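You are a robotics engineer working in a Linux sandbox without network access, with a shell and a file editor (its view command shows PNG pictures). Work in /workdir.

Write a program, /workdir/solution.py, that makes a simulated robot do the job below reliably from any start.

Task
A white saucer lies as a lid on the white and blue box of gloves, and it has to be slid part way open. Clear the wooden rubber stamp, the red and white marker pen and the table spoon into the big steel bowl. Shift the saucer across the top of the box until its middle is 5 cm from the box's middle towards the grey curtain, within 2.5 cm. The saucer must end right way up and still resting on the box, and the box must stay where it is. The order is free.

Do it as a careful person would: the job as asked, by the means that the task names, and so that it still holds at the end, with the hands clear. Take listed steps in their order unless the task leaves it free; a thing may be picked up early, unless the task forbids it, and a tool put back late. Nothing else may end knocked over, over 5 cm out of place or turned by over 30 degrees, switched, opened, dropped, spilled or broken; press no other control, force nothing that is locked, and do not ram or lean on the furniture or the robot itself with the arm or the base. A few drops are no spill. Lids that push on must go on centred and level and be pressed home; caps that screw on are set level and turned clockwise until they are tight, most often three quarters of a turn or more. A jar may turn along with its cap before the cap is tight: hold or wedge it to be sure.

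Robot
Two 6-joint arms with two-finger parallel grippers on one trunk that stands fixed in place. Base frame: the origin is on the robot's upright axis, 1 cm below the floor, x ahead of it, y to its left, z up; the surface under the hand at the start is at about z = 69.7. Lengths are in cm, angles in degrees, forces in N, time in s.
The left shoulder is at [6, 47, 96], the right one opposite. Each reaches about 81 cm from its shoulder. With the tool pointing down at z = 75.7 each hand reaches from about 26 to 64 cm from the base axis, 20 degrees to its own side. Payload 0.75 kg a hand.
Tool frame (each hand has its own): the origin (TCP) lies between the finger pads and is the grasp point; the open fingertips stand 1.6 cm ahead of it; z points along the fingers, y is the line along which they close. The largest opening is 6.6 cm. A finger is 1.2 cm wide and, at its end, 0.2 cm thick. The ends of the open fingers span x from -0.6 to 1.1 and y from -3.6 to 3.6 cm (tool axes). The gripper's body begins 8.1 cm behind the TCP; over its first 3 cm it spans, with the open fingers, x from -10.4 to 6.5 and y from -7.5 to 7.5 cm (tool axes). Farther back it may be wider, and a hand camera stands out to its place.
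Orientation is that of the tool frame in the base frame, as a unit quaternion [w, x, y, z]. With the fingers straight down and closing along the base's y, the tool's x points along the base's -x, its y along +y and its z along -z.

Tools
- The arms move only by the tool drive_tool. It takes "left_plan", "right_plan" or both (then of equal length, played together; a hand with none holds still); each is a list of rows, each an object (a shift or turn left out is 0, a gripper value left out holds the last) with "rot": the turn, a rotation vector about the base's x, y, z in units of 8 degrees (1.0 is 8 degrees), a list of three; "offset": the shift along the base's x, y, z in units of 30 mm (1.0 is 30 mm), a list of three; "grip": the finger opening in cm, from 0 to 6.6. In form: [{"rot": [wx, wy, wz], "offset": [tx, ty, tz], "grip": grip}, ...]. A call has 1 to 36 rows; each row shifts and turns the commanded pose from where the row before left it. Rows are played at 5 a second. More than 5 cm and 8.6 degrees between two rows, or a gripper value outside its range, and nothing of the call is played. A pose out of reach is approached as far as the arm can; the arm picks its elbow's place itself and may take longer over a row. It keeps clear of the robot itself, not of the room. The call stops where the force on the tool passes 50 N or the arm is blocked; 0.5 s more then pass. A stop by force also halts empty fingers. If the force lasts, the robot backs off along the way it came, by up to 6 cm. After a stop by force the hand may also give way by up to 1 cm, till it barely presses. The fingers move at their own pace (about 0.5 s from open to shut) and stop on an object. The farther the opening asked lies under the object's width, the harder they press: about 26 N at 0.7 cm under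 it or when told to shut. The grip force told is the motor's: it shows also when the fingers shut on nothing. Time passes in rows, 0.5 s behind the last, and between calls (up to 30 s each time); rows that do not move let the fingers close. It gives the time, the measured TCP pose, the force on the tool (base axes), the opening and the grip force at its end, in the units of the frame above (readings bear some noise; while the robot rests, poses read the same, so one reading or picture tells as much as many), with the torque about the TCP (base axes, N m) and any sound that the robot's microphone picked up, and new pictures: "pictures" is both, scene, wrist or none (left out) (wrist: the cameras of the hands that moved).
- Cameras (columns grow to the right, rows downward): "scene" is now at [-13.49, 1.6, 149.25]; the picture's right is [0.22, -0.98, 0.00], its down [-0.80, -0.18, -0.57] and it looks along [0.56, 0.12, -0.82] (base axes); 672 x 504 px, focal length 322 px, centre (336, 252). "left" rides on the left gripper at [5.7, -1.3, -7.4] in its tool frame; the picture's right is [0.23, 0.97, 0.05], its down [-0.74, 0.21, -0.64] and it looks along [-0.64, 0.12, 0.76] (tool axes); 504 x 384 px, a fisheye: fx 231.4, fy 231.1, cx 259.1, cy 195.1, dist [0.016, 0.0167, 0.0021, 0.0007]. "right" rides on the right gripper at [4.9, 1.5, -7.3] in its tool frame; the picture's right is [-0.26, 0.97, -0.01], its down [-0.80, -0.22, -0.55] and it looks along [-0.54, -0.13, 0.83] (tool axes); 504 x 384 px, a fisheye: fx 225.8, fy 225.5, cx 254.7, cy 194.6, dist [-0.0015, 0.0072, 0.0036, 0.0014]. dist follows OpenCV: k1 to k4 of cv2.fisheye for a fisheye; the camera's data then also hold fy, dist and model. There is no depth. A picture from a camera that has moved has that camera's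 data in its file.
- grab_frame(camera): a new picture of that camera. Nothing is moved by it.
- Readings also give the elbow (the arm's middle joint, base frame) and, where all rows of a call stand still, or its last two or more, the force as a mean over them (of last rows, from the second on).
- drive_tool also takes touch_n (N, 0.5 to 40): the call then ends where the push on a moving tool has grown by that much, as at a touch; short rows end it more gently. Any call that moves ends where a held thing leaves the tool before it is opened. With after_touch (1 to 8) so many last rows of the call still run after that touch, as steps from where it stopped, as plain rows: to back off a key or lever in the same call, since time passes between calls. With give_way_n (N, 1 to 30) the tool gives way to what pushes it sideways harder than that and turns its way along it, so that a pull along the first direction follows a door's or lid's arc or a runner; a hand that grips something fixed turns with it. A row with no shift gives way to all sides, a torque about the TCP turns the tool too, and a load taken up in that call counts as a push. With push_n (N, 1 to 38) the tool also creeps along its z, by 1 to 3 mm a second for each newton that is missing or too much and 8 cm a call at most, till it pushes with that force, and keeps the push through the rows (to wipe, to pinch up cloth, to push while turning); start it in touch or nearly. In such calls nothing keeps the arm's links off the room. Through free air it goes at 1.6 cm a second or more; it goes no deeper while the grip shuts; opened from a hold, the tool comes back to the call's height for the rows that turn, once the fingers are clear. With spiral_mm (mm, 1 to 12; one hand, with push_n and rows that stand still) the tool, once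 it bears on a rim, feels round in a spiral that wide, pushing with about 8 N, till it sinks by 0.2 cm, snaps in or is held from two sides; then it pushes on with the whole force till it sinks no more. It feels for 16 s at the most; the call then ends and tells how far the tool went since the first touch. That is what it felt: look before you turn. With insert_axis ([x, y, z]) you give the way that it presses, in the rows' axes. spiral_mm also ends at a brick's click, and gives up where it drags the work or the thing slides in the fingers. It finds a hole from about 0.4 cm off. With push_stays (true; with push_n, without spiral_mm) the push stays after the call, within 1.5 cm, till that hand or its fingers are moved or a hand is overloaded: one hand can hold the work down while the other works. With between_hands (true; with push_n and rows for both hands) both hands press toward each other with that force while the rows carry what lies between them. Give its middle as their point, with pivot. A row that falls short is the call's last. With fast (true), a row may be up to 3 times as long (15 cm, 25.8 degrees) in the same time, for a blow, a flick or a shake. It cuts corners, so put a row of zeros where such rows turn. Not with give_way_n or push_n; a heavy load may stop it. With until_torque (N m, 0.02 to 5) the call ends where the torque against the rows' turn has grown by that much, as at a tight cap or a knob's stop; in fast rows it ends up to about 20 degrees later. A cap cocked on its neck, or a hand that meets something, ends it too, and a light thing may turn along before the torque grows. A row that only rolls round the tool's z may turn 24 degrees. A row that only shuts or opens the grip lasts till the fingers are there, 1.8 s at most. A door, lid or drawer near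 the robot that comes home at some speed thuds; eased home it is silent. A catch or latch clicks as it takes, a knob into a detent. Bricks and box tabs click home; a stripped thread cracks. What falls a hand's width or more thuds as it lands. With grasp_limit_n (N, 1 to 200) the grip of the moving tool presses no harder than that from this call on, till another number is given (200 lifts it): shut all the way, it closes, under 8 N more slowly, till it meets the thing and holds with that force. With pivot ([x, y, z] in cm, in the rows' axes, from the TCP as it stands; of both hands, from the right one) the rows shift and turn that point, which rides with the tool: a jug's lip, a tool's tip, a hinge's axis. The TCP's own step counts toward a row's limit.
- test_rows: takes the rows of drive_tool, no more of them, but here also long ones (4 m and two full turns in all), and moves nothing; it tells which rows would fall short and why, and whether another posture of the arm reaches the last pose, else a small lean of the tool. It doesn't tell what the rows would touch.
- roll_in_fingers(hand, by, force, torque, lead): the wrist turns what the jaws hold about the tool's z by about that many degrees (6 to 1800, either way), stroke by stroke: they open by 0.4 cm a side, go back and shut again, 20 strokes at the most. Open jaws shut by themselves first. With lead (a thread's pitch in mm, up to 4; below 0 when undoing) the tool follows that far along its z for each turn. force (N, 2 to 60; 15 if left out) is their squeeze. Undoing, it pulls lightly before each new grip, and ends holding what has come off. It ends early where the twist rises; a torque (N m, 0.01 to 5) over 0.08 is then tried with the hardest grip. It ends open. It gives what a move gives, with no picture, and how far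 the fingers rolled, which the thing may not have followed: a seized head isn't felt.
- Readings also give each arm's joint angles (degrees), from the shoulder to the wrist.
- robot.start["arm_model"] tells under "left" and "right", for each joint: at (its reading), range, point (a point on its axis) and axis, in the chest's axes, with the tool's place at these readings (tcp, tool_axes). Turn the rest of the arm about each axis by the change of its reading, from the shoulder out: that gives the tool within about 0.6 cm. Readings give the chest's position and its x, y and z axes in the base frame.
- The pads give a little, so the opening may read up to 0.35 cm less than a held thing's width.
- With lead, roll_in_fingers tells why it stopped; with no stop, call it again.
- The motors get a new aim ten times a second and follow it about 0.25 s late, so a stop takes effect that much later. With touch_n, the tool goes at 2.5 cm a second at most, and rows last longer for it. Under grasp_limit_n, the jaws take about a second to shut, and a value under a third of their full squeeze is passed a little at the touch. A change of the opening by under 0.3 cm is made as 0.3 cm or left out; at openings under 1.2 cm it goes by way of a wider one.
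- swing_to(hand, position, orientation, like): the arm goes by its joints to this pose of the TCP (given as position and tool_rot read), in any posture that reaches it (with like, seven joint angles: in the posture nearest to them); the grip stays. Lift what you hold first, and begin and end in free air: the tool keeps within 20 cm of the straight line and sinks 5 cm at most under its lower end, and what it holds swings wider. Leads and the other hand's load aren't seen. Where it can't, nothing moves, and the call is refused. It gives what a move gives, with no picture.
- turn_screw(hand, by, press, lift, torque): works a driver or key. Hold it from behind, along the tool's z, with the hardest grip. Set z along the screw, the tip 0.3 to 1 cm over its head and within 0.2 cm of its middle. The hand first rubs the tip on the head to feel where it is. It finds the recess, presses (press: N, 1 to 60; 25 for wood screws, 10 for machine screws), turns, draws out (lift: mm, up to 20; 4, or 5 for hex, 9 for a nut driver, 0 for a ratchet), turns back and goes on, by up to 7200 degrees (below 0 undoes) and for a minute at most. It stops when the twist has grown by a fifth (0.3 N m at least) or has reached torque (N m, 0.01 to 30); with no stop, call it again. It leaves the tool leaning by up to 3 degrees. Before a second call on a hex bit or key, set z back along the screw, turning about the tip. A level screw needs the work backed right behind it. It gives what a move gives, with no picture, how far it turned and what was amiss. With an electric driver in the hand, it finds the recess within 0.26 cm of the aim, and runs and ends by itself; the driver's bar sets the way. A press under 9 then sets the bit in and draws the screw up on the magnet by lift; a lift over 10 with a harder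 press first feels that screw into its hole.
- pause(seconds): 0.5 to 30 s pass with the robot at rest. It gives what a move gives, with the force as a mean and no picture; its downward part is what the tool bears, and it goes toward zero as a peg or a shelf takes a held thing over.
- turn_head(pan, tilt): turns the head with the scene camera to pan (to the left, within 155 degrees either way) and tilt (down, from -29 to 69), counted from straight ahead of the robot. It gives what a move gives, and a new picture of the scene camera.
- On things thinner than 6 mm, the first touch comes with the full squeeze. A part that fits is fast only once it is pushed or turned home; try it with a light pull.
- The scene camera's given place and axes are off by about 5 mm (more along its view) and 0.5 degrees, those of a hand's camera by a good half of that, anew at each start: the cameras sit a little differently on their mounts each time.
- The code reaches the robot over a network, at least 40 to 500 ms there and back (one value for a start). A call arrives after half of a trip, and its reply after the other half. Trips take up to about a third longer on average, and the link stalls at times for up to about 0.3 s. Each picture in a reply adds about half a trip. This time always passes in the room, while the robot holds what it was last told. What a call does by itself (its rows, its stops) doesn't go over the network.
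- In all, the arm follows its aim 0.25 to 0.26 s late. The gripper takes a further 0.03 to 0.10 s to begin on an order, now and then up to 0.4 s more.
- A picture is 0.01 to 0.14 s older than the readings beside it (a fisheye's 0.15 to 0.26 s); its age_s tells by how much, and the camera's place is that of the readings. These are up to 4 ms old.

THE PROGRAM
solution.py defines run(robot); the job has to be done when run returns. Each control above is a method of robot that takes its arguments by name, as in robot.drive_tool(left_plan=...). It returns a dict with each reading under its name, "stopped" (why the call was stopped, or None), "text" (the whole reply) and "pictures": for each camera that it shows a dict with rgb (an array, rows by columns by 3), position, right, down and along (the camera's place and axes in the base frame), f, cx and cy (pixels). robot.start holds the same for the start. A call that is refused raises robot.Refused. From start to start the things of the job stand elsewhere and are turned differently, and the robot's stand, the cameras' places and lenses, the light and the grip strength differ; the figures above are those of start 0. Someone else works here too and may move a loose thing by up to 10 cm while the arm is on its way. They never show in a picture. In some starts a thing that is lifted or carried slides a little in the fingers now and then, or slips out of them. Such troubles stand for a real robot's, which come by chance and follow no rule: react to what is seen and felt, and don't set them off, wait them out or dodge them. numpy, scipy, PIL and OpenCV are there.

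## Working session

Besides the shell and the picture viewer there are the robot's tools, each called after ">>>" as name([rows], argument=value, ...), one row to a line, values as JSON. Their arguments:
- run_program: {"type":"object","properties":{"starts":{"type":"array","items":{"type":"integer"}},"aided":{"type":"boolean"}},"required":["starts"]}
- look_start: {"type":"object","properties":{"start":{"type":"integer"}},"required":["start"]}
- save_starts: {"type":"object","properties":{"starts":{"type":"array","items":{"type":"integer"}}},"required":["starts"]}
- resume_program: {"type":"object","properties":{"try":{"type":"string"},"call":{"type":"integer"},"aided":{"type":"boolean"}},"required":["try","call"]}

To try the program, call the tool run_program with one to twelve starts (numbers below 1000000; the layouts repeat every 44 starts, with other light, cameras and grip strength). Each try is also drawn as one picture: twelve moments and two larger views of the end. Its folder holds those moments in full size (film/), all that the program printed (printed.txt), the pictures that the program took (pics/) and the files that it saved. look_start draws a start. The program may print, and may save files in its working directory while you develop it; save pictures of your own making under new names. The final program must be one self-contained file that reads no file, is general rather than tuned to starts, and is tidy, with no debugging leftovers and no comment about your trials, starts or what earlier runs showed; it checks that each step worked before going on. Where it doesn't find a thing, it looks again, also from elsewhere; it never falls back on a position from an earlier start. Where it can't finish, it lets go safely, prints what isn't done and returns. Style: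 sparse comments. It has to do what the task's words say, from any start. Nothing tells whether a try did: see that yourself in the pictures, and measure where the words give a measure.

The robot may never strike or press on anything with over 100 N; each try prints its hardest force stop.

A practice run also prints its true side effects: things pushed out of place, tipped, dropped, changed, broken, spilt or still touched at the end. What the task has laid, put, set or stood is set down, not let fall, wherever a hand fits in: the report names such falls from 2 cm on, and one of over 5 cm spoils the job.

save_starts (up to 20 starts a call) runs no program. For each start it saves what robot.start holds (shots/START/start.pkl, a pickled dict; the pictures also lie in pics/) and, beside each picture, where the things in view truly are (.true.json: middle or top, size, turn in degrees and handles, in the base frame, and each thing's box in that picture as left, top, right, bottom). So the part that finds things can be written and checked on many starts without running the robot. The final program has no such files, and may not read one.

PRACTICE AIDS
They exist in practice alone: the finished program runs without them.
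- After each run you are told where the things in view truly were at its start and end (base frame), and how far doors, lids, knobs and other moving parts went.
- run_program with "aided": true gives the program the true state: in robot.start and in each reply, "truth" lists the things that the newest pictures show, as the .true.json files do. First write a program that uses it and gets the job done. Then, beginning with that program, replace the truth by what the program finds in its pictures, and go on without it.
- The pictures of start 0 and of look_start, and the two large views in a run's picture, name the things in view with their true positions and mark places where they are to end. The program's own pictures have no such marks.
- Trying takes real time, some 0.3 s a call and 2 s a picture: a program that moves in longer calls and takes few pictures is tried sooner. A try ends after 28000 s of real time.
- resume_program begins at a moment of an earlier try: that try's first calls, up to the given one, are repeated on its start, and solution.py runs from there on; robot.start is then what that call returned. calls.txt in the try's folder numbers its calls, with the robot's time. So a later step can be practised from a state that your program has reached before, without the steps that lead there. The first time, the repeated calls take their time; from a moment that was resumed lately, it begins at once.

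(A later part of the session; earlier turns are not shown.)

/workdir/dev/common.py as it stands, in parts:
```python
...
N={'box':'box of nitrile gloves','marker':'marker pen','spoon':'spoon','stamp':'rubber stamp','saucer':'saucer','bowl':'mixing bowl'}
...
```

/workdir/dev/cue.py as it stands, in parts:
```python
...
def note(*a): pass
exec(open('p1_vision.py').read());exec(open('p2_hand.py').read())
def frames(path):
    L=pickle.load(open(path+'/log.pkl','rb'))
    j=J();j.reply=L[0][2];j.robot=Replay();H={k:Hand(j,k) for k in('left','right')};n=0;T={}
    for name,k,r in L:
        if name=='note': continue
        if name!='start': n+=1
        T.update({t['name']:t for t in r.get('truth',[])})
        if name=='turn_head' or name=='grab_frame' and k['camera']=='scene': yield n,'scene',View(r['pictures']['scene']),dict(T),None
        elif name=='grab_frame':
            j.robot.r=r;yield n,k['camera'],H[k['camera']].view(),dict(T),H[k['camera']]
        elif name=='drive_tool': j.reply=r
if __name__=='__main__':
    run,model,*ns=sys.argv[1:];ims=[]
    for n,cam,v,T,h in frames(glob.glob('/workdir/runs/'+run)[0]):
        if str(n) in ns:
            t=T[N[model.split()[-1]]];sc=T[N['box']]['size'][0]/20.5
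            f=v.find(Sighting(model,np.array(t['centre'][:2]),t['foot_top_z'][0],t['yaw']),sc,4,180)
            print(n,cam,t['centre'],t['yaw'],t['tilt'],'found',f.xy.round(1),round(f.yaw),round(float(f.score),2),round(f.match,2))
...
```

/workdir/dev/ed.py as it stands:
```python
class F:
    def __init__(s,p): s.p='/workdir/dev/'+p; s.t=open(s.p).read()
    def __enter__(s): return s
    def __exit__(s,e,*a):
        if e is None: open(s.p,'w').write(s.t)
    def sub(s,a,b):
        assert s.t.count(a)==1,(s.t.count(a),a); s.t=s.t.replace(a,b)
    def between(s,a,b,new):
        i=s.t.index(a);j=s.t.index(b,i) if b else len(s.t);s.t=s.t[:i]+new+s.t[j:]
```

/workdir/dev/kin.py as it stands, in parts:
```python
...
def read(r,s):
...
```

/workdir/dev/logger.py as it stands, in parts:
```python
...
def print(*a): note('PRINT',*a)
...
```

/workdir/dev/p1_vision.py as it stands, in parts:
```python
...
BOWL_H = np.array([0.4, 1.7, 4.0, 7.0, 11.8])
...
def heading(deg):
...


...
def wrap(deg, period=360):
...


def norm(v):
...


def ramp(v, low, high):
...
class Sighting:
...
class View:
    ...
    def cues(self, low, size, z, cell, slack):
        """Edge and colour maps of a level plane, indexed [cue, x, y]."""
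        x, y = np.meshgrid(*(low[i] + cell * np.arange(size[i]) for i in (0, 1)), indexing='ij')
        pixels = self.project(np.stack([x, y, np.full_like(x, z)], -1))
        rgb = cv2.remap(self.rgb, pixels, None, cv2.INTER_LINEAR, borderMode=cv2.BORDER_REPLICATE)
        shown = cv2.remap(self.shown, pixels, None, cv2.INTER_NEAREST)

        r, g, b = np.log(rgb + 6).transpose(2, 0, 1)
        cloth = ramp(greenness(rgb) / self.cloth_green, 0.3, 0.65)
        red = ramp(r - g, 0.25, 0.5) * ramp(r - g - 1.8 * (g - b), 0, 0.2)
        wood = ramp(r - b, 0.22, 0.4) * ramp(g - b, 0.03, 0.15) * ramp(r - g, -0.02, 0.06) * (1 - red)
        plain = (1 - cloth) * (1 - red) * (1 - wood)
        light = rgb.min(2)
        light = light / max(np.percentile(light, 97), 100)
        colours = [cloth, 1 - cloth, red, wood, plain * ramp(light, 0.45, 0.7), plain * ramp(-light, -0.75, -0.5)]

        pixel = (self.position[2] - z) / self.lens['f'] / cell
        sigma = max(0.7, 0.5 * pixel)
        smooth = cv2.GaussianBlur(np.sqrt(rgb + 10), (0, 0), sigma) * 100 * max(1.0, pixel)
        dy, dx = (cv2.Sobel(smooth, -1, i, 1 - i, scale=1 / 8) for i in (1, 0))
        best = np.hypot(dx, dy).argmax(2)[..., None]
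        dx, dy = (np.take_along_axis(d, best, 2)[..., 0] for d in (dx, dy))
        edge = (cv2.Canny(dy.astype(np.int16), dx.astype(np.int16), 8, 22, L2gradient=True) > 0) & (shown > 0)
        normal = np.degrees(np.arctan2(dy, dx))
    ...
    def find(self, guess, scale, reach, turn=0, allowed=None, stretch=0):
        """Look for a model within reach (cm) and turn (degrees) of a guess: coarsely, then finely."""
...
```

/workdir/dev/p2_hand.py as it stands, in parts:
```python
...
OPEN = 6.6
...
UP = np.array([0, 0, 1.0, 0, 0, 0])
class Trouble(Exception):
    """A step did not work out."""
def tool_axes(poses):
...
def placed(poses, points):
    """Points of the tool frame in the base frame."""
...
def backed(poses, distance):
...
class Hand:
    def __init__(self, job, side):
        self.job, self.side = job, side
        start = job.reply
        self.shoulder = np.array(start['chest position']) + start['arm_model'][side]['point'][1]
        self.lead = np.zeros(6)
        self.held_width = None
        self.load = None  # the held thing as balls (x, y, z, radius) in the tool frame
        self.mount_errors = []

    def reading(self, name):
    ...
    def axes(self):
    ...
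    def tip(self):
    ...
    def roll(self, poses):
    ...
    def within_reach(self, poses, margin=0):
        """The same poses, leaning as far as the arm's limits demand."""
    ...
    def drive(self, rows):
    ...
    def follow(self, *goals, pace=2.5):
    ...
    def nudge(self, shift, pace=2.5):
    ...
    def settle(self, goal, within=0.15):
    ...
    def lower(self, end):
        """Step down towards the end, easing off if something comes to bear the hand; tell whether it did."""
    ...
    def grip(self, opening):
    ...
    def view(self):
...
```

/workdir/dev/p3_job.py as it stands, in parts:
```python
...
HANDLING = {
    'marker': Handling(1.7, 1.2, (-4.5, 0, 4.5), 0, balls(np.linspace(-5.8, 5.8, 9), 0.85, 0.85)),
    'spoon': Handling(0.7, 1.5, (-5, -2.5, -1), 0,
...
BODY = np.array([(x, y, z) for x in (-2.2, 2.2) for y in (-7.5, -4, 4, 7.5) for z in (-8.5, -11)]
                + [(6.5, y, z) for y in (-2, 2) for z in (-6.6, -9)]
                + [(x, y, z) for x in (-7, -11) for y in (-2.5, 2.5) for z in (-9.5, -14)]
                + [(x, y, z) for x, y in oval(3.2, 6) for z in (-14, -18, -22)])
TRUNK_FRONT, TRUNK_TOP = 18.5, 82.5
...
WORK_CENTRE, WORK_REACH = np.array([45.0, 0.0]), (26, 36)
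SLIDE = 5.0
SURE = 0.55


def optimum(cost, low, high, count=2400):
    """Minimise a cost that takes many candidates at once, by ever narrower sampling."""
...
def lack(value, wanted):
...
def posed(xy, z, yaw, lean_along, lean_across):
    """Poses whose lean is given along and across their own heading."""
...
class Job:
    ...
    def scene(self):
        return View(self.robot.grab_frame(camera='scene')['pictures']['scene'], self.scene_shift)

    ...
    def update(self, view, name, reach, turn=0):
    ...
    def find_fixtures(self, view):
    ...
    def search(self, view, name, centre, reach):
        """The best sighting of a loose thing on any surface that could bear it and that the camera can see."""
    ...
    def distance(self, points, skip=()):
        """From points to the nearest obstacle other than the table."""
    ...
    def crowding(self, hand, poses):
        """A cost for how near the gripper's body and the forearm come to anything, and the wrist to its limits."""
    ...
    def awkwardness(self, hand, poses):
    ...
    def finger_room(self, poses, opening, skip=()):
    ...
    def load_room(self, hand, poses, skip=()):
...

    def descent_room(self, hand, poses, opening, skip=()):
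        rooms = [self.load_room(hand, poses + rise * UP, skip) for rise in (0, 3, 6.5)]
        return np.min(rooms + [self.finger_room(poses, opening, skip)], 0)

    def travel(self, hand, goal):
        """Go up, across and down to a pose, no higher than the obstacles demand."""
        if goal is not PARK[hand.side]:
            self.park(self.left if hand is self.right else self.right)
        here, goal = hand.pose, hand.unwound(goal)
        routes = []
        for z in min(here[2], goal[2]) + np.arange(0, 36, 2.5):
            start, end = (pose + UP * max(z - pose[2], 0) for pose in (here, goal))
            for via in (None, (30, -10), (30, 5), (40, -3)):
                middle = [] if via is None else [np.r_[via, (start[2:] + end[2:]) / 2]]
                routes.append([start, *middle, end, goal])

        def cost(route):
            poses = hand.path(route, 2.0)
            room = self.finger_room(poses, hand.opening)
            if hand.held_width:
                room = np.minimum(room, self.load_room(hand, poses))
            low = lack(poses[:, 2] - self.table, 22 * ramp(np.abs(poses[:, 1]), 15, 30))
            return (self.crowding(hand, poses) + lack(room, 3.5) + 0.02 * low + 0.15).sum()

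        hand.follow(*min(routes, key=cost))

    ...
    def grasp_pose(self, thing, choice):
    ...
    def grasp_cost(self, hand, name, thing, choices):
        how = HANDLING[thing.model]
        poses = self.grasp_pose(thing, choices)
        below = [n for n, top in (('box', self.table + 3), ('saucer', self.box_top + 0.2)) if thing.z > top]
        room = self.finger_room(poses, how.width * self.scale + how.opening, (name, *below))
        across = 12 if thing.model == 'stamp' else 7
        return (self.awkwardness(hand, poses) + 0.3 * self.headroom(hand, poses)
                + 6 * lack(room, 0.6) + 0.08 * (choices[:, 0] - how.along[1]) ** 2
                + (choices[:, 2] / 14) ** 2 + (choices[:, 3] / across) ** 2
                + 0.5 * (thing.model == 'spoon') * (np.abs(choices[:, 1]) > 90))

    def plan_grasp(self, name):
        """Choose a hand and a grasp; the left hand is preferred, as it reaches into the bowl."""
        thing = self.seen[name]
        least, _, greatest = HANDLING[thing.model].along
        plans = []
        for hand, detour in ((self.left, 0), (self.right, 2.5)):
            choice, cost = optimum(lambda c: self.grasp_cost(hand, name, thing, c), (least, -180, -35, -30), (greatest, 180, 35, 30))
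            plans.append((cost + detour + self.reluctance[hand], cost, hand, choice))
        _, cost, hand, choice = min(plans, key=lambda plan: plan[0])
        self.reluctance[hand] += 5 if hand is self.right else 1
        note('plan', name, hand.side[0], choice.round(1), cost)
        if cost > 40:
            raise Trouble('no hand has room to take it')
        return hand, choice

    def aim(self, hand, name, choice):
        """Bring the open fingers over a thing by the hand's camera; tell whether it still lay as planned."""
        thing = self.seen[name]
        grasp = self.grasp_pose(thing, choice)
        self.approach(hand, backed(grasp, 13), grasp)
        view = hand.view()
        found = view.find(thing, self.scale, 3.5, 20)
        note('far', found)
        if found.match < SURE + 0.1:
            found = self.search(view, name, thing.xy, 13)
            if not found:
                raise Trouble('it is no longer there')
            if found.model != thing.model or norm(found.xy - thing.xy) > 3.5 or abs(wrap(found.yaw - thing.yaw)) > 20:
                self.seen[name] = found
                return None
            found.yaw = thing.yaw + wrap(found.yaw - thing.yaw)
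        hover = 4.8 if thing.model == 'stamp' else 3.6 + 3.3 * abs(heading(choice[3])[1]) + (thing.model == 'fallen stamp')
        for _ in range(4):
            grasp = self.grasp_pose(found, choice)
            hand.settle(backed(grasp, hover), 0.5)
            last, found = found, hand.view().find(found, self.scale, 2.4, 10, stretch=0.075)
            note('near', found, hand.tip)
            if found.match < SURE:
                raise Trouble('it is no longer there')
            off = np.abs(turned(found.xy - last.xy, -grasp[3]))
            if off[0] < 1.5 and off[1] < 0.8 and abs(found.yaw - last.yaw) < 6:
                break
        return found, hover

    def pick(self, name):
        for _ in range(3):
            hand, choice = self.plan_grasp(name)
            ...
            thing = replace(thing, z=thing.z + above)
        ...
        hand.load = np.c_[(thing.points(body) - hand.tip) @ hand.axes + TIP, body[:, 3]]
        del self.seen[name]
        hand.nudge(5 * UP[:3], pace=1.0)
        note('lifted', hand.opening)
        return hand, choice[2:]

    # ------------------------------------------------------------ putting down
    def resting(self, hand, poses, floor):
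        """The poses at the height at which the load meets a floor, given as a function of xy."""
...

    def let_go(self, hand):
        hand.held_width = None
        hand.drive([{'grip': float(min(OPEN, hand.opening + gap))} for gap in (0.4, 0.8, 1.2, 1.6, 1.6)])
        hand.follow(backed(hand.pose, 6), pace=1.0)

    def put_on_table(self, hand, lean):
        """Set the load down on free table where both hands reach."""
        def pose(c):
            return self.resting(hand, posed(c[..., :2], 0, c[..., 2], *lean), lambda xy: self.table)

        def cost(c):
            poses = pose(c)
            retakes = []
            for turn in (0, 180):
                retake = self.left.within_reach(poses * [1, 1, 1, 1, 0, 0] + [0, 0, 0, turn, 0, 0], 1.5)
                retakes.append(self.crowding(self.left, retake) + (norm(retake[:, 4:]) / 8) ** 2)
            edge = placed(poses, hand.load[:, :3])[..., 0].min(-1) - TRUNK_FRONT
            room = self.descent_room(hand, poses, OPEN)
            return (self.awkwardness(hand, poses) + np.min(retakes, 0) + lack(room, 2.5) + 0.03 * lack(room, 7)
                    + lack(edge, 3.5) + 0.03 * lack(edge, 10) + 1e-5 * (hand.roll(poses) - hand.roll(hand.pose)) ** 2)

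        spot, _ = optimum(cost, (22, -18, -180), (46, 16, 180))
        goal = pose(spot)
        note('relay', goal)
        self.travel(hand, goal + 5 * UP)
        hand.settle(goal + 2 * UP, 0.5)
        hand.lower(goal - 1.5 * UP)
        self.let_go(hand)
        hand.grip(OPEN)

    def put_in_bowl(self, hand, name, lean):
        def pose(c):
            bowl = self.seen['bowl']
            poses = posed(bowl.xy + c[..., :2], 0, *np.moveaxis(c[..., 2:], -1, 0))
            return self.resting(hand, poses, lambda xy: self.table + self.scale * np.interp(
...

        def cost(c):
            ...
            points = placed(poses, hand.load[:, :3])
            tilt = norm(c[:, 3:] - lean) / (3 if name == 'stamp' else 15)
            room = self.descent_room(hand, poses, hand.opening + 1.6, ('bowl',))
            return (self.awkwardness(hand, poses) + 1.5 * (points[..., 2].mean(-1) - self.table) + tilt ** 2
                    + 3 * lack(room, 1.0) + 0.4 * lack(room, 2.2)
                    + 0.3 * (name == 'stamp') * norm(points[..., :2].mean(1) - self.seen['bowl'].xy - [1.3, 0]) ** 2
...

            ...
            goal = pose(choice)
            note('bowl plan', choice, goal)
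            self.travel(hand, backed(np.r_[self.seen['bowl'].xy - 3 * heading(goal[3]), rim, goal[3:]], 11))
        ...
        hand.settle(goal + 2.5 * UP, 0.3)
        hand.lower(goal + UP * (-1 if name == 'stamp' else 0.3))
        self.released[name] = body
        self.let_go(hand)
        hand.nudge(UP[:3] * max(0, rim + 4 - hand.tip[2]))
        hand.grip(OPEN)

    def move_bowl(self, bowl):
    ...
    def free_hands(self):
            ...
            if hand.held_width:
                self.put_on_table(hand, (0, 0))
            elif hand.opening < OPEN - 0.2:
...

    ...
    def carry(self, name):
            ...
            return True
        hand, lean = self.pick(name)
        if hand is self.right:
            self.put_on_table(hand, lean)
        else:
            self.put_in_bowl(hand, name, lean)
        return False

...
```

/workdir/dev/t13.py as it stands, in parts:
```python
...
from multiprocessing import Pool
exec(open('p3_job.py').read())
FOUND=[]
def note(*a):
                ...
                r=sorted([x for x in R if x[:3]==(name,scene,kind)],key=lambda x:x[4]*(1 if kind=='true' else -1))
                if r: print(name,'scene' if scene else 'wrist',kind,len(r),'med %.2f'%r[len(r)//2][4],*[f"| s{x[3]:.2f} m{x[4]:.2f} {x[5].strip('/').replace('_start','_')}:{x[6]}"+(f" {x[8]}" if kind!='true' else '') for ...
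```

View /workdir/dev/m.png

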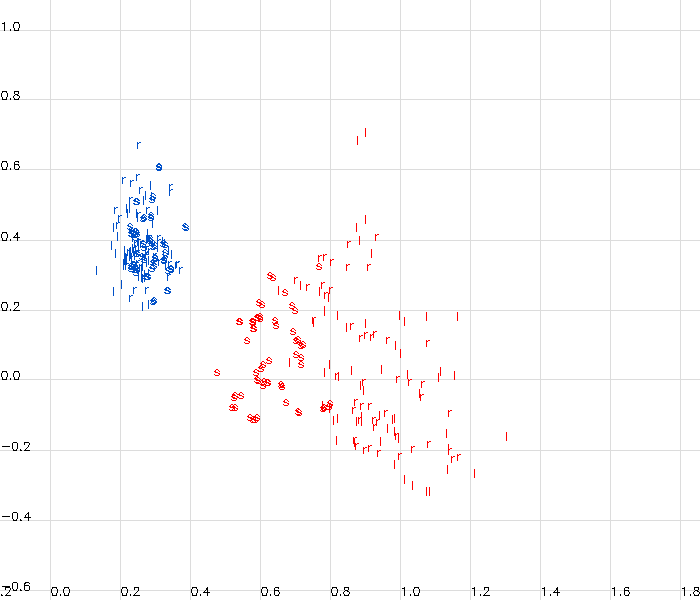

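```bash
cd /workdir/dev; python3 - <<'E'
from ed import F
with F('p1_vision.py') as f:
    f.sub("red = ramp(r - g, 0.25, 0.5) * ramp(r - g - 1.8 * (g - b), 0, 0.2)","red = ramp(r - g - 0.4 * (g - b).clip(0), 0.25, 0.45)")
E
grep -E "^(18[56]) " ../runs/014_start50/notes.txt | cut -c1-150;  python3 cue.py '014_start47' spoon 225 229 254; cp m.png m1.png; python3 cue.py '014_start50' spoon 186; cp m.png m2.png; grep -E "search <spoon" ../runs/014_start49/notes.txt | head -12 | cut -c1-150; python3 cue.py '014_start49' spoon 55 127 129 131; python3 -c "
import cv2,numpy as np
a=np.hstack([cv2.imread('m1.png'),cv2.imread('m2.png'),cv2.imread('m.png')]);cv2.imwrite('m.png',a)"
```

```text
185 moved [ 0.36  0.06 -0.76 -0.16  0.99 -1.23]
186 far <spoon 30.2,-3.4 z69.0 y-45 s0.59 m0.58>
186 search <spoon 30.2,-3.4 z69.0 y-45 s0.60 m0.58> <spoon 44.2,-7.8 z75.2 y171 s0.51 m0.50>
186 PRINT spoon: it is no longer there
225 left [30.6, -7.9, 70.0] -33.0 0 found [30.4 -6.7] -30 0.57 0.55
254 right [30.6, -7.9, 70.0] -33.0 0 found [30.  -8.6] -35 0.7 0.68
186 left [30.4, -2.8, 69.7] -47.0 0 found [30.3 -3.5] -44 0.6 0.59
3 search <spoon 66.4,-27.5 z70.4 y-17 s0.55 m0.54> <spoon 24.7,-9.3 z76.8 y-85 s0.79 m0.77> <spoon 30.7,-12.2 z78.2 y-165 s0.38 m0.37>
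16 search <spoon 66.1,-27.4 z70.5 y-17 s0.56 m0.55> <spoon 24.6,-9.2 z77.0 y-85 s0.79 m0.78> <spoon 31.4,-9.0 z78.3 y174 s0.36 m0.36>
20 search <spoon 67.2,-27.8 z70.5 y165 s0.58 m0.57> <spoon 24.4,-9.6 z77.0 y-85 s0.79 m0.78> <spoon 30.6,-12.4 z78.3 y-161 s0.34 m0.34>
55 search <spoon 61.3,-26.2 z70.5 y165 s0.61 m0.60> <spoon 24.4,-9.6 z77.0 y-85 s0.79 m0.77> <spoon 29.0,-10.9 z78.3 y-131 s0.31 m0.31>
91 search <spoon 24.2,-26.9 z70.5 y-72 s0.57 m0.56> <spoon 30.9,-16.2 z77.0 y-18 s0.47 m0.46> <spoon 32.6,-12.3 z78.3 y-16 s0.26 m0.25>
128 search <spoon 24.2,-26.8 z70.5 y-72 s0.57 m0.56> <spoon 31.9,-3.9 z77.0 y4 s0.46 m0.45> <spoon 32.5,-12.8 z78.3 y-18 s0.25 m0.24>
130 search <spoon 24.2,-26.7 z70.5 y-78 s0.49 m0.62> <spoon 32.7,-16.7 z77.0 y178 s0.55 m0.73> <spoon 28.8,-10.4 z78.3 y-95 s0.30 m0.05>
132 search <spoon 21.1,-20.3 z70.5 y105 s0.41 m0.48> <spoon 23.0,-16.6 z77.0 y105 s0.42 m0.51> <spoon 33.3,-12.6 z78.3 y162 s0.20 m0.21>
134 search <spoon 52.1,7.0 z70.5 y-133 s0.38 m0.43> <spoon 41.2,-15.7 z77.0 y-90 s0.35 m0.39> <spoon 35.2,-9.6 z78.3 y-7 s0.32 m0.03>
136 search <spoon 66.1,-22.2 z70.5 y119 s0.41 m0.53> <spoon 43.1,-17.3 z77.0 y-185 s0.29 m0.00>
139 search <spoon 18.5,27.9 z70.5 y-90 s0.38 m0.43>
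141 search <spoon 61.2,24.5 z70.5 y-176 s0.36 m0.40> <spoon 41.3,-4.9 z77.0 y-185 s0.29 m0.00>
55 scene [24.6, -9.1, 77.7] -87.0 1 found [24.7 -9.2] -85 0.8 0.78
```

View /workdir/dev/m.png

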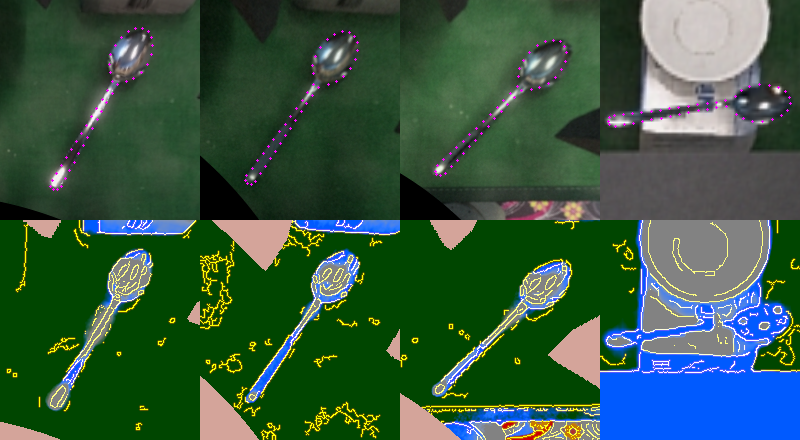

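```bash
cd /workdir/dev; cat > t16.py <<'E'
import sys,glob
from cue import *
from multiprocessing import Pool
exec(open('p3_job.py').read())
def one(p):
    out=[];done=set()
    for n,cam,v,T,h in frames(p):
        b=T[N['box']];sc=b['size'][0]/20.5;tz=b['foot_top_z'][0];t=T.get(N['spoon'])
        if not t: continue
        xy=np.array(t['centre'][:2]);inb=norm(xy-T[N['bowl']]['top'][:2])<10
        where='bowl' if inb else 'box' if t['centre'][2]>tz+5 else 'table' if t['centre'][2]<tz+1.3 else 'lean'
        key=(cam,where,h is not None and h.tip[2]-t['centre'][2]>8)
        if key in done: continue
        if h is not None and (inb or h.held_width or h.opening<6 or norm(xy-h.tip[:2])>8): continue
        done.add(key)
        z=b['foot_top_z'][where=='box']
        if not inb:
            f=v.find(Sighting('spoon',xy,z,t['yaw']),sc,3,20);out.append((p.split('start')[-1],n,'hand' if h else 'scene',where,key[2],f.match,f.score))
        else:
            got=[];globals()['note']=lambda *a:got.extend(a[1:]) if a[0]=='search' else 0
            j=Job.__new__(Job);j.table,j.scale=tz,sc;j.find_fixtures(v);j.search(v,'spoon',WORK_CENTRE,WORK_REACH)
            for f,w in zip(got,('false table','false box')): out.append((p.split('start')[-1],n,'scene',w,False,f.match,f.score))
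    return out
if __name__=='__main__':
    R=sum(Pool(2).map(one,sorted(glob.glob('/workdir/runs/'+sys.argv[1]))),[])
    for k in sorted({r[2:5] for r in R}):
        q=sorted([r for r in R if r[2:5]==k],key=lambda r:r[5]*(-1 if 'false' in k[1] else 1))
        print(k[:2],bool(k[2]),len(q),'med %.2f'%np.median([r[5] for r in q]),' '.join('%s/%d:%.2f'%(r[0],r[1],r[5]) for r in q[:5]))
E
time python3 t16.py '01[2-4]_*'; python3 - <<'E'
from ed import F
with F('p1_vision.py') as f:
    f.sub("        colours = [cloth, 1 - cloth, red, wood, plain * ramp(light, 0.45, 0.7), plain * ramp(-light, -0.75, -0.5)]\n",
"""        slim = cv2.morphologyEx(cloth, cv2.MORPH_CLOSE, np.ones((int(4 / cell) | 1,) * 2))
        metal = plain * np.maximum(ramp(-light, -0.75, -0.5), slim)
        colours = [cloth, 1 - cloth, red, wood, plain * ramp(light, 0.45, 0.7), metal]
""")
E
python3 t16.py '01[2-4]_*'
```

```text
('hand', 'box') False 21 med 0.77 47/182:0.70 56/154:0.70 16/218:0.72 45/123:0.73 12/171:0.73
('hand', 'box') True 25 med 0.80 14/13:0.54 19/153:0.70 45/121:0.72 16/216:0.73 47/25:0.77
('hand', 'lean') False 1 med 0.68 44/113:0.68
('hand', 'lean') True 1 med 0.68 44/111:0.68
('hand', 'table') False 15 med 0.63 16/256:0.54 50/193:0.58 47/297:0.59 60/199:0.59 49/319:0.61
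('hand', 'table') True 15 med 0.65 47/225:0.55 60/197:0.57 56/190:0.58 50/186:0.59 16/252:0.62
('scene', 'box') False 22 med 0.79 18/3:0.68 47/3:0.69 60/3:0.70 48/3:0.72 15/3:0.74
('scene', 'false box') False 21 med 0.50 44/227:0.61 50/227:0.60 13/169:0.59 56/224:0.58 12/268:0.56
('scene', 'false table') False 21 med 0.57 46/229:0.60 50/227:0.59 12/283:0.59 17/117:0.58 60/231:0.58
('scene', 'lean') False 1 med 0.66 44/109:0.66
('scene', 'table') False 13 med 0.70 49/91:0.53 47/218:0.56 56/188:0.64 46/190:0.66 60/195:0.67
('hand', 'box') False 21 med 0.82 47/182:0.71 56/154:0.73 45/123:0.74 12/171:0.74 16/218:0.74
('hand', 'box') True 25 med 0.81 14/13:0.54 19/153:0.71 45/121:0.74 16/216:0.75 47/25:0.77
('hand', 'lean') False 1 med 0.68 44/113:0.68
('hand', 'lean') True 1 med 0.68 44/111:0.68
('hand', 'table') False 15 med 0.84 56/192:0.79 46/196:0.79 16/256:0.80 47/297:0.81 49/319:0.82
('hand', 'table') True 15 med 0.84 13/102:0.80 49/350:0.80 12/227:0.81 56/190:0.83 47/225:0.83
('scene', 'box') False 22 med 0.79 47/3:0.69 60/3:0.72 18/3:0.73 48/3:0.73 15/3:0.74
('scene', 'false box') False 21 med 0.50 44/227:0.61 50/227:0.60 13/169:0.59 56/224:0.58 12/268:0.56
('scene', 'false table') False 21 med 0.57 46/229:0.60 50/227:0.59 12/283:0.59 17/117:0.58 60/231:0.58
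('scene', 'lean') False 1 med 0.66 44/109:0.66
('scene', 'table') False 13 med 0.84 49/91:0.59 13/100:0.70 12/193:0.79 12/225:0.79 56/188:0.79
real	0m48.020s
user	1m28.585s
sys	0m3.376s
```

```bash
cd /workdir/dev; python3 tl.py '014_start44' 92 108 m | grep -v step | cut -c1-130; python3 tl.py '014_start49' 73 90 | grep -v step| cut -c1-130;  python3 tl.py '014_start45' 103 116 | grep -v step| cut -c1-130
```

```text
92   mv r 1 [0.3 0.2 1.8] -> [45.76, -5.68, 77.81] F [-10.2, -10.2, -0.7] o 2.83 
92 eased 0.01 -0.70
92 down -0.09 [ 0.11  0.27 -0.09] [45.57 -6.04 76.28 88.    2.62 -6.8 ]
93   mv r 2 [0 0 0] -> [45.79, -5.67, 77.85] F [-10.5, -11.8, 0.4] o 1.8 
93 grip 1.80 33.10 [ 0.15  0.28 -0.05]
94   mv r 5 [-0.  -0.2  6.2] -> [45.52, -5.87, 82.47] F [-0.7, -1.6, -8.2] o 1.8 
94       TRUE marker [45.5, -9.4, 81.5] yaw 91.0 tilt 1 [80.6, 82.4]
94 moved [-0.28 -0.21 -0.38  0.    0.49  0.31]
94 lifted 1.80
94 relay [ 27.76  -1.    70.01 -42.59  -6.87   2.44]
95   mv r 31 [-18.3   4.3  -8.7] -> [27.75, -0.95, 77.06] F [2.2, 3.4, 6.1] o 1.8 
95       TRUE marker [25.0, 1.5, 76.0] yaw -39.0 tilt 3 [74.8, 77.2]
95       TRUE spoon [29.6, -9.0, 78.8] yaw -82.0 tilt 21 [74.8, 82.9]
95 moved [-0.04  0.17  0.43  0.16  0.07  0.33]
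96   mv r 3 [ 0.2 -0.3 -3.4] -> [27.77, -0.97, 73.97] F [2.0, 5.6, 9.5] o 1.8 
96       TRUE marker [25.0, 1.5, 73.0] yaw -39.0 tilt 3 [71.8, 74.1]
96       TRUE spoon [28.0, -5.5, 76.2] yaw -84.0 tilt 42 [69.4, 83.0]
96       TRUE saucer [37.6, -10.0, 76.8] yaw 5.0 tilt 0 [76.0, 77.7]
96       TRUE box [37.6, -10.0, 72.8] yaw 5.0 tilt 0 [69.7, 76.0]
96 moved [-0.02  0.18  0.34 -0.16  0.   -0.49]
97   mv r 1 [0.2 0.5 0. ] -> [27.81, -0.86, 73.79] F [-6.5, -12.4, 10.1] o 1.8 
98   mv r 1 [ 0.  -0.  -0.4] -> [27.85, -0.77, 73.65] F [-6.3, -10.1, 11.5] o 1.8 
98       TRUE marker [25.1, 1.7, 72.6] yaw -39.0 tilt 4 [71.5, 73.8]
99   mv r 1 [ 0.  -0.  -0.4] -> [27.88, -0.69, 73.55] F [-5.8, -10.9, 14.1] o 1.8 
100   mv r 1 [ 0.  -0.  -0.4] -> [27.92, -0.53, 73.35] F [-5.4, -8.1, 13.5] o 1.8 
101   mv r 1 [ 0.  -0.  -0.4] -> [27.97, -0.42, 73.18] F [-6.2, -9.3, 16.2] o 1.8 
101       TRUE marker [25.2, 2.1, 72.2] yaw -39.0 tilt 4 [71.1, 73.3]
102   mv r 1 [ 0.  -0.  -0.4] -> [28.0, -0.29, 73.02] F [-6.7, -7.7, 17.3] o 1.8 
103   mv r 1 [ 0.  -0.  -0.4] -> [28.04, -0.19, 72.93] F [-6.6, -10.2, 20.1] o 1.8 
104   mv r 1 [0.2 0.5 1.4] -> [28.04, -0.18, 72.94] F [-5.3, -7.4, 8.8] o 1.8 
104 eased -0.08 8.80
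105   mv r 5 [0 0 0] -> [28.25, -0.25, 72.94] F [-2.9, -6.8, 5.7] o 3.36 
105       TRUE marker [26.2, 3.4, 70.6] yaw -35.0 tilt 60 [69.4, 71.9]
105       TRUE spoon [27.9, -6.2, 76.1] yaw -84.0 tilt 45 [69.1, 83.1]
105       TRUE saucer [37.6, -10.4, 76.8] yaw 7.0 tilt 0 [76.0, 77.7]
105       TRUE box [37.6, -10.5, 72.8] yaw 7.0 tilt 0 [69.7, 76.0]
106   mv r 7 [-1.3 -0.4  6.6] -> [27.06, -1.31, 77.52] F [6.6, 17.1, -7.7] o 3.36 
106       TRUE marker [26.0, 3.0, 70.6] yaw -34.0 tilt 36 [69.3, 71.9]
106       TRUE spoon [26.1, -4.4, 74.5] yaw -51.0 tilt 30 [69.2, 79.8]
106 moved [-0.4  -1.17 -1.37 -0.11  0.84  2.14]
107   mv r 2 [0 0 0] -> [26.91, -1.42, 77.51] F [2.5, 6.1, -7.9] o 6.58 
108   mv r 24 [ -0.2 -41.4  31.2] -> [27.03, -41.87, 110.1] F [1.3, 1.8, -8.8] o 6.58 
108 moved [-0.23  0.16  0.49 -0.34 -1.49 -1.03]
73 grip 1.51 32.50 [-0.02  0.21 -0.14]
74       TRUE marker [41.2, -10.1, 82.5] yaw 88.0 tilt 1 [81.6, 83.4]
74 lifted 1.51
74 relay [ 26.61   2.85  70.74 -18.79  -4.21  -2.06]
75       TRUE marker [28.3, 2.7, 76.4] yaw -17.0 tilt 7 [74.8, 77.9]
76       TRUE marker [28.2, 2.6, 73.5] yaw -17.0 tilt 7 [71.9, 75.0]
78       TRUE marker [28.3, 2.7, 72.9] yaw -17.0 tilt 7 [71.3, 74.4]
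80       TRUE marker [28.3, 2.8, 72.4] yaw -17.0 tilt 7 [70.8, 73.9]
81       TRUE marker [28.3, 2.7, 71.9] yaw -17.0 tilt 7 [70.4, 73.5]
84       TRUE marker [28.3, 2.8, 71.4] yaw -17.0 tilt 5 [70.4, 72.5]
86 eased -0.08 1.40
87       TRUE marker [28.3, 3.0, 71.4] yaw -17.0 tilt 0 [70.5, 72.3]
88       TRUE spoon [25.0, -9.1, 77.7] yaw -88.0 tilt 14 [76.4, 79.1]
89       TRUE spoon [24.0, -25.9, 71.4] yaw -70.0 tilt 13 [70.0, 72.7]
103 grip 1.68 33.40 [ 0.2   0.27 -0.03]
104       TRUE marker [49.8, 2.1, 87.4] yaw 91.0 tilt 1 [86.4, 88.4]
104 lifted 1.64
104 relay [ 28.02  -7.63  75.46 104.54  -4.74 -16.5 ]
105       TRUE marker [26.9, -4.7, 81.7] yaw 109.0 tilt 1 [80.6, 82.8]
106       TRUE marker [27.0, -4.8, 77.9] yaw 108.0 tilt 1 [76.8, 78.9]
107       TRUE marker [27.1, -4.7, 77.5] yaw 108.0 tilt 1 [76.4, 78.5]
109       TRUE marker [27.0, -4.7, 76.8] yaw 108.0 tilt 1 [75.8, 77.9]
111       TRUE marker [27.0, -4.7, 76.2] yaw 108.0 tilt 1 [75.2, 77.3]
114 eased -0.02 -5.30
115       TRUE spoon [32.2, 2.3, 82.9] yaw -88.0 tilt 14 [81.5, 84.3]
```

```bash
cd /workdir/dev; cat > t17.py <<'E'
# nearest body point to the true bowl at bowl nudges and otherwise
import sys,glob
from cue import *
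exec(open('p3_job.py').read())
for p in sorted(glob.glob('/workdir/runs/'+sys.argv[1])):
    L=pickle.load(open(p+'/log.pkl','rb'));j=Job.__new__(Job);j.reply=L[0][2];h=Hand(j,'left');n=0;T={};j.released={};ep=None;out=[]
    for name,k,r in L:
        if name=='note':
            if r[0]=='bowl plan': ep=dict(n=n,c=r[1],best=(9,),b0=np.array(T[N['bowl']]['top']),mv=0,at=0)
            continue
        if name!='start': n+=1
        T.update({t['name']:t for t in r.get('truth',[])})
        if name=='drive_tool': j.reply=r
        if ep and name=='drive_tool':
            b=T[N['box']];j.scale=b['size'][0]/20.5;j.table=b['foot_top_z'][0];j.seen={'bowl':Sighting('bowl',ep['b0'][:2],j.table)}
            P=placed(h.pose,BODY);d=np.maximum(j.distance(P,('inside',)),j.distance(P))
            if d.min()<ep['best'][0]: ep['best']=(d.min(),BODY[d.argmin()].round().astype(int).tolist(),n,h.tip[2]-j.table)
            mv=norm(np.array(T[N['bowl']]['top'])-ep['b0'])
            if mv>0.3 and not ep['at']: ep['at']=(n,round(h.tip[2]-j.table,1),round(d.min(),1),BODY[d.argmin()].round().astype(int).tolist())
            ep['mv']=max(mv,ep['mv'])
        if ep and name=='grab_frame' and k['camera']=='scene':
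            if ep['mv']>0.3: print(p.split('start')[-1],ep['n'],re.sub(' +',' ',ep['c']),'min %.1f %s @%d h%.1f'%ep['best'],'moved %.1f'%ep['mv'],'at %d h%.1f d%.1f %s'%ep['at'])
            else: out.append('%.1f'%ep['best'][0])
            ep=None
    print('   fine',*out,end=';')
E
sed -i '2s/.*/import sys,glob,re/' t17.py; python3 t17.py '01[2-4]_*'
```

```text
   fine 4.1 2.9 2.7;13 117 [ -2.71 4.66 92.95 -15.96 -8.4 ] min 3.2 [2, 8, -8] @128 h3.2 moved 0.6 at 128 h3.2 d3.2 [2, 8, -8]
   fine 4.0 2.3;14 99 [-2.87 -3.31 60.9 10.86 -2.25] min 3.3 [6, -2, -7] @108 h5.3 moved 0.4 at 104 h7.2 d5.0 [6, -2, -7]
   fine 3.7 3.3;15 115 [ -4.34 -3.1 -123.33 -5.26 4.11] min 1.9 [-2, -8, -8] @124 h3.1 moved 0.9 at 122 h3.6 d2.2 [-2, -8, -8]
   fine 4.0 2.7;16 118 [ -5.64 1.29 -112.98 -0.12 5.38] min 2.9 [2, -8, -8] @125 h3.7 moved 1.2 at 125 h3.7 d2.9 [2, -8, -8]
   fine 4.0;17 96 [ -2.65 2.2 -57.75 7.37 1.5 ] min 3.4 [6, 2, -7] @108 h5.1 moved 0.4 at 108 h5.1 d3.4 [6, 2, -7]
   fine 1.9 2.6;   fine 4.0 2.9 3.1;   fine 3.9 2.9 3.3;   fine 3.5 3.2 3.6;   fine 4.1 2.8 3.0;15 145 [ -4.93 1.88 -167.06 -6.31 4.47] min 1.7 [-2, -8, -8] @158 h3.0 moved 1.8 at 152 h4.6 d3.0 [-2, -8, -8]
   fine 4.0 3.4;16 68 [ 1.47 -0.01 44.35 0.09 0.1 ] min 3.5 [-2, -8, -8] @82 h4.5 moved 0.4 at 84 h4.6 d3.6 [-2, -8, -8]
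16 149 [ -3.56 1.93 -173.76 -4.04 5.58] min 2.2 [-7, 2, -10] @163 h2.0 moved 0.4 at 161 h2.3 d2.5 [-7, 2, -10]
16 275 [ -1.24 2.3 -12.28 2.4 1.02] min 3.8 [6, 2, -7] @285 h4.9 moved 1.3 at 281 h6.3 d4.7 [6, 2, -7]
   fine;44 128 [ -1.81 -4.77 -163.51 -5.92 -9.79] min 2.7 [-11, -2, -10] @141 h2.8 moved 1.2 at 137 h4.0 d3.8 [2, 8, -8]
   fine 4.0 3.0;   fine 4.1 2.6;   fine 3.9 2.7 3.9;47 160 [ -5.23 1.1 -51.93 5.8 11.11] min 1.8 [6, -2, -7] @173 h3.6 moved 0.9 at 170 h4.5 d2.1 [6, -2, -7]
47 314 [ -3.41 1.26 -91.34 -2.21 3.6 ] min 2.7 [6, -2, -7] @327 h5.2 moved 0.9 at 322 h6.6 d3.6 [6, -2, -7]
   fine 3.6;   fine 3.6 2.5 3.2;   fine 1.6 2.7 3.0;   fine 4.0 2.3 3.2;   fine 3.8 2.8 2.5;60 141 [-4.88 1.41 85.22 -2.99 -8.29] min 2.1 [6, 2, -7] @154 h3.1 moved 1.0 at 149 h4.6 d2.6 [6, 2, -7]
60 213 [-3.62 1.42 26.47 5.58 -4.49] min 3.1 [6, 2, -7] @226 h4.8 moved 0.9 at 221 h6.2 d4.2 [6, -2, -7]
   fine 3.8;   fine 3.2 2.3 3.2;
```

```bash
cd /workdir/dev; python3 tl.py '014_start50' 92 98 m | grep -v -E "step|TRUE (sau|spo|mar)" | cut -c1-130;python3 tl.py '014_start50' 162 167 m | grep -v -E "step|TRUE (sau|spo|mar)" | cut -c1-130; python3 tl.py '014_start47' 196 202 m | grep -v -E "step|TRUE (sau|spo|mar)" | cut -c1-130; grep -h -B1 " down " ../runs/014*/notes.txt | grep eased | awk '{printf "%s/%s ",$3,$4}'; grep -h -E "plan (marker|spoon) r" ../runs/014_start{47,50}/notes.txt
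```

```text
92   mv r 1 [ 0.1  0.1 -0.3] -> [58.74, -10.42, 77.94] F [-20.0, -12.3, 4.2] o 2.9 
93   mv r 1 [ 0.1  0.1 -0.3] -> [58.83, -10.34, 77.77] F [-16.5, -12.5, 5.3] o 2.89 
94   mv r 1 [ 0.   0.  -0.3] -> [58.84, -10.34, 77.54] F [-17.5, -13.6, 7.1] o 2.9 
95   mv r 1 [ 0.2  0.2 -0.2] -> [59.27, -9.97, 77.54] F [-18.8, -13.4, 7.6] o 2.9 
95       TRUE box [51.6, -14.3, 72.0] yaw 0.0 tilt 0 [68.8, 75.2]
96   mv r 1 [-0.3 -0.1 -0.9] -> [59.44, -9.86, 77.48] F [14.3, 9.4, 11.1] o 2.87 
97   mv r 1 [0.4 0.2 2.5] -> [59.06, -10.11, 77.6] F [-12.3, -8.3, -0.4] o 2.89 
97 eased 0.06 -0.40
97 down 0.25 [0.22 0.15 0.25] [ 59.33 -10.12  75.81  85.   -18.37 -15.46]
98   mv r 2 [0 0 0] -> [59.0, -10.04, 77.56] F [8.4, 5.2, 0.1] o 1.82 
98 grip 1.82 33.00 [0.16 0.22 0.21]
162   mv r 1 [ 0.   0.  -0.3] -> [42.73, -11.24, 76.89] F [2.6, 3.1, 13.2] o 2.23 
163   mv r 1 [ 0.   0.  -0.3] -> [42.78, -11.2, 76.87] F [1.5, 1.9, 8.6] o 2.24 
164   mv r 1 [ 0.   0.  -0.3] -> [42.83, -11.15, 76.85] F [-2.1, -1.0, 12.5] o 2.26 
165   mv r 1 [0.3 0.3 1.8] -> [42.79, -11.18, 76.86] F [1.4, 2.4, -1.4] o 2.21 
165 eased -0.01 -1.40
165 down 0.05 [0.03 0.09 0.05] [ 42.78 -10.95  75.21 -94.    -0.02  -0.13]
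166   mv r 2 [0 0 0] -> [42.73, -11.18, 76.85] F [10.0, 11.0, -0.2] o 0.82 
166       TRUE box [52.1, -14.4, 72.0] yaw -1.0 tilt 0 [68.8, 75.2]
166 grip 0.82 32.30 [-0.03  0.09  0.04]
167   mv r 5 [0.3 0.2 6.4] -> [42.69, -11.37, 81.77] F [-0.7, -0.7, -8.9] o 0.82 
167 moved [-0.05 -0.21 -0.08 -0.24  0.27  0.72]
167 lifted 0.82
167 relay [ 28.31  -1.32  69.01 -51.01   0.08  -0.11]
196   mv r 1 [ 0.  -0.  -0.3] -> [41.91, -10.49, 77.26] F [0.9, 0.9, 4.3] o 2.21 
197   mv r 1 [ 0.   0.  -0.3] -> [41.88, -10.54, 77.0] F [-3.6, -3.7, 5.1] o 2.21 
198   mv r 1 [ 0.1  0.1 -0.2] -> [41.97, -10.45, 76.98] F [-12.6, -12.7, 9.2] o 2.18 
199   mv r 1 [ 0.2  0.2 -0.2] -> [42.06, -10.26, 76.95] F [-14.9, -12.9, 11.5] o 2.26 
200   mv r 1 [-0.  -0.   1.5] -> [42.05, -10.24, 76.95] F [10.4, 11.2, -0.2] o 2.26 
200 eased -0.03 -0.20
200 down -0.26 [ 0.09  0.41 -0.26] [ 41.96 -10.37  75.6  -83.    -1.24   1.07]
201   mv r 2 [0 0 0] -> [41.86, -10.15, 77.02] F [8.3, 9.6, -0.4] o 0.98 
201       TRUE box [51.8, -12.8, 72.3] yaw -2.0 tilt 0 [69.1, 75.5]
201 grip 0.98 33.00 [-0.1   0.5  -0.19]
202   mv r 5 [-0.1 -0.   6.1] -> [41.54, -10.93, 81.55] F [0.1, 0.5, -9.2] o 0.98 
202 moved [-0.34 -0.8  -0.47  0.    0.68  0.77]
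202 lifted 0.98
202 relay [ 26.78  -6.08  69.3  -36.3   -1.63  -0.17]
0.01/-0.70 -0.01/-0.40 0.14/0.30 -0.02/2.10 0.01/1.30 -0.05/0.20 0.03/-1.00 0.01/3.80 0.02/1.10 0.04/0.20 -0.01/0.30 0.00/4.30 0.00/-1.70 0.12/-1.70 -0.02/2.30 -0.03/-0.20 -0.01/2.20 -0.01/-1.20 0.01/-0.50 -0.01/4.00 -0.03/1.60 -0.02/0.90 0.21/1.90 -0.02/-4.90 -0.01/2.90 0.06/-0.40 0.02/3.20 -0.01/-1.40 0.00/4.90 0.14/-1.10 0.05/2.00 -0.03/-0.70 0.05/-2.00 0.07/-4.10 0.00/3.60 0.03/-1.80 0.05/-1.70 0.01/-2.00 -0.01/-0.40 81 plan marker r [  3.6  20.2 -19.6  16.9] 12.03
104 plan marker r [  4.5  71.4 -20.6  15.1] 11.51
178 plan spoon r [ -3.9 -65.6  -1.2  -1.1] 0.53
252 plan spoon r [ -2.  -28.7   0.7  -2.5] 0.41
79 plan marker r [  4.2 -20.  -17.   16.9] 12.21
150 plan spoon r [-2.7 18.9  0.1 -0. ] 0.00
```

```bash
cd /workdir/dev; python3 - <<'E'
from ed import F
with F('p3_job.py') as f:
    f.between("    def let_go(self","    def put_in_bowl(",'''    def let_go(self, hand):
        """Open a little, draw the fingers out, and open them fully above everything low."""
        hand.held_width = None
        hand.drive([{'grip': float(min(OPEN, hand.opening + gap))} for gap in (0.4, 0.8, 1.2, RELEASE_GAP, RELEASE_GAP)])
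        hand.follow(backed(hand.pose, 6), pace=1.0)
        hand.nudge(UP[:3] * max(0, self.table + BOWL_H[-1] * self.scale + 4 - hand.tip[2]))
        hand.grip(OPEN)

    def put_on_table(self, hand):
        """Set the load down on free table where both hands reach."""
        def pose(c):
            return self.resting(hand, posed(c[..., :2], 0, *np.moveaxis(c[..., 2:], -1, 0)), lambda xy: self.table)

        def cost(c):
            poses = pose(c)
            retakes = []
            for turn in (0, 180):
                retake = self.left.within_reach(poses * [1, 1, 1, 1, 0, 0] + [0, 0, 0, turn, 0, 0], 1.0)
                retakes.append(self.crowding(self.left, retake) + (norm(retake[:, 4:]) / 10) ** 2)
            edge = placed(poses, hand.load[:, :3])[..., 0].min(-1) - TRUNK_FRONT
            room = np.minimum(self.descent_room(hand, poses), self.finger_room(poses + 3 * UP, OPEN) + 1)
            return (self.awkwardness(hand, poses) + np.min(retakes, 0) + 6 * lack(room, 3) + 0.08 * lack(room, 7)
                    + lack(edge, 3.5) + 0.03 * lack(edge, 10) + 4 * self.tilting(hand, poses)
                    + 1e-5 * (hand.roll(poses) - hand.roll(hand.pose)) ** 2)

        choice, _ = optimum(cost, (22, -18, -180, -30, -30), (46, 16, 180, 30, 30), 4800)
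        goal = pose(choice)
        note('relay', goal, cost(choice[None])[0], self.descent_room(hand, goal[None])[0])
        self.travel(hand, goal + 5 * UP)
        hand.settle(goal + 2 * UP, 0.5)
        hand.lower(goal - 1.5 * UP)
        self.let_go(hand)

''')
    f.sub('''    def let_go(self''','''    def tilting(self, hand, poses):
        """A cost for how far the load leans from the way it lay; a tall one may lean least."""
        up = np.degrees(tool_axes(poses)[:, 2] - hand.load_up)
        tall = np.ptp(hand.load[:, :3] @ hand.load_up) > 4
        return (norm(up) / 3) ** 2 if tall else (up[:, 0] / 15) ** 2 + (up[:, 1] / 20) ** 2

    def let_go(self''')
    f.sub("        del self.seen[name]\n","        hand.load_up = hand.axes[2]\n        del self.seen[name]\n")
    f.sub("        return hand, choice[2:]\n","        return hand\n")
    f.sub("def put_in_bowl(self, hand, name, lean):","def put_in_bowl(self, hand, name):")
    f.sub("            tilt = norm(c[:, 3:] - lean) / (3 if name == 'stamp' else 15)\n","")
    f.sub("self.descent_room(hand, poses, hand.opening + 1.6, ('bowl',))","self.descent_room(hand, poses, ('bowl',))")
    f.sub("+ tilt ** 2\n","+ self.tilting(hand, poses)\n")
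    f.sub("        hand.nudge(UP[:3] * max(0, rim + 4 - hand.tip[2]))\n        hand.grip(OPEN)\n","")
    f.sub("(-1 if name == 'stamp' else 0.3)","(-1 if name == 'stamp' else 0.5)")
    f.sub("self.put_on_table(hand, (0, 0))","self.put_on_table(hand)")
    f.sub("hand, lean = self.pick(name)","hand = self.pick(name)")
    f.sub("self.put_on_table(hand, lean)","self.put_on_table(hand)")
    f.sub("self.put_in_bowl(hand, name, lean)","self.put_in_bowl(hand, name)")
    f.between("    def descent_room(","    def travel(",'''    def descent_room(self, hand, poses, skip=()):
        """For the load on its way down, and for the fingers on their way down and up again."""
        rooms = [self.load_room(hand, poses + rise * UP, skip) for rise in (0, 3, 6.5)]
        rooms += [self.finger_room(poses + rise * UP, hand.opening + RELEASE_GAP, skip) for rise in (0, 5)]
        return np.min(rooms, 0)

''')
    f.sub("SURE = 0.55\n","SURE = 0.55\nRELEASE_GAP = 1.6\n")
    f.sub("(-4.5, 0, 4.5), 0, balls","(-4.8, 0, 4.8), 0, balls")
    f.sub("+ 6 * lack(room, 0.6) + 0.08","+ 6 * lack(room, 0.8) + 0.08")
    # aim
    f.between("        if found.match < SURE + 0.1:\n","            off = np.abs",'''        if found.match < SURE + 0.1:
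            wider = self.search(view, name, thing.xy, 13)
            if not wider and found.match + thing.match < 2 * SURE + 0.15:
                raise Trouble('it is no longer there')
            found = wider or found
            if found.model != thing.model or norm(found.xy - thing.xy) > 3.5 or abs(wrap(found.yaw - thing.yaw)) > 20:
                if not wider:
                    raise Trouble('it is no longer there')
                self.seen[name] = found
                return None
            found.yaw = thing.yaw + wrap(found.yaw - thing.yaw)
        least = min(SURE, found.match - 0.1)
        hovers = (4.8 if name == 'stamp' else 3.6 + 3.3 * abs(heading(choice[3])[1])) + np.arange(7)
        rooms = [self.finger_room(backed(self.grasp_pose(found, choice), h), OPEN, (name,)) for h in hovers]
        hover = hovers[np.minimum(rooms, 1.2).argmax()]
        for _ in range(4):
            grasp = self.grasp_pose(found, choice)
            hand.settle(backed(grasp, hover), 0.5)
            last, found = found, hand.view().find(found, self.scale, 2.4, 10, stretch=0.075)
            note('near', found, hand.tip, hover)
            if found.match < least:
                raise Trouble('it is no longer there')
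''')
with F('p2_hand.py') as f:
    f.sub("        self.mount_errors = []\n","        self.load_up = None  # the vertical in the tool frame as it was taken\n        self.mount_errors = []\n")
E
sed -n '/def aim/,/def pick/p' p3_job.py
```

```text
    def aim(self, hand, name, choice):
        """Bring the open fingers over a thing by the hand's camera; tell whether it still lay as planned."""
        thing = self.seen[name]
        grasp = self.grasp_pose(thing, choice)
        self.approach(hand, backed(grasp, 13), grasp)
        view = hand.view()
        found = view.find(thing, self.scale, 3.5, 20)
        note('far', found)
        if found.match < SURE + 0.1:
            wider = self.search(view, name, thing.xy, 13)
            if not wider and found.match + thing.match < 2 * SURE + 0.15:
                raise Trouble('it is no longer there')
            found = wider or found
            if found.model != thing.model or norm(found.xy - thing.xy) > 3.5 or abs(wrap(found.yaw - thing.yaw)) > 20:
                if not wider:
                    raise Trouble('it is no longer there')
                self.seen[name] = found
                return None
            found.yaw = thing.yaw + wrap(found.yaw - thing.yaw)
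        least = min(SURE, found.match - 0.1)
        hovers = (4.8 if name == 'stamp' else 3.6 + 3.3 * abs(heading(choice[3])[1])) + np.arange(7)
        rooms = [self.finger_room(backed(self.grasp_pose(found, choice), h), OPEN, (name,)) for h in hovers]
        hover = hovers[np.minimum(rooms, 1.2).argmax()]
        for _ in range(4):
            grasp = self.grasp_pose(found, choice)
            hand.settle(backed(grasp, hover), 0.5)
            last, found = found, hand.view().find(found, self.scale, 2.4, 10, stretch=0.075)
            note('near', found, hand.tip, hover)
            if found.match < least:
                raise Trouble('it is no longer there')
            off = np.abs(turned(found.xy - last.xy, -grasp[3]))
            if off[0] < 1.5 and off[1] < 0.8 and abs(found.yaw - last.yaw) < 6:
                break
        return found, hover

    def pick(self, name):
```

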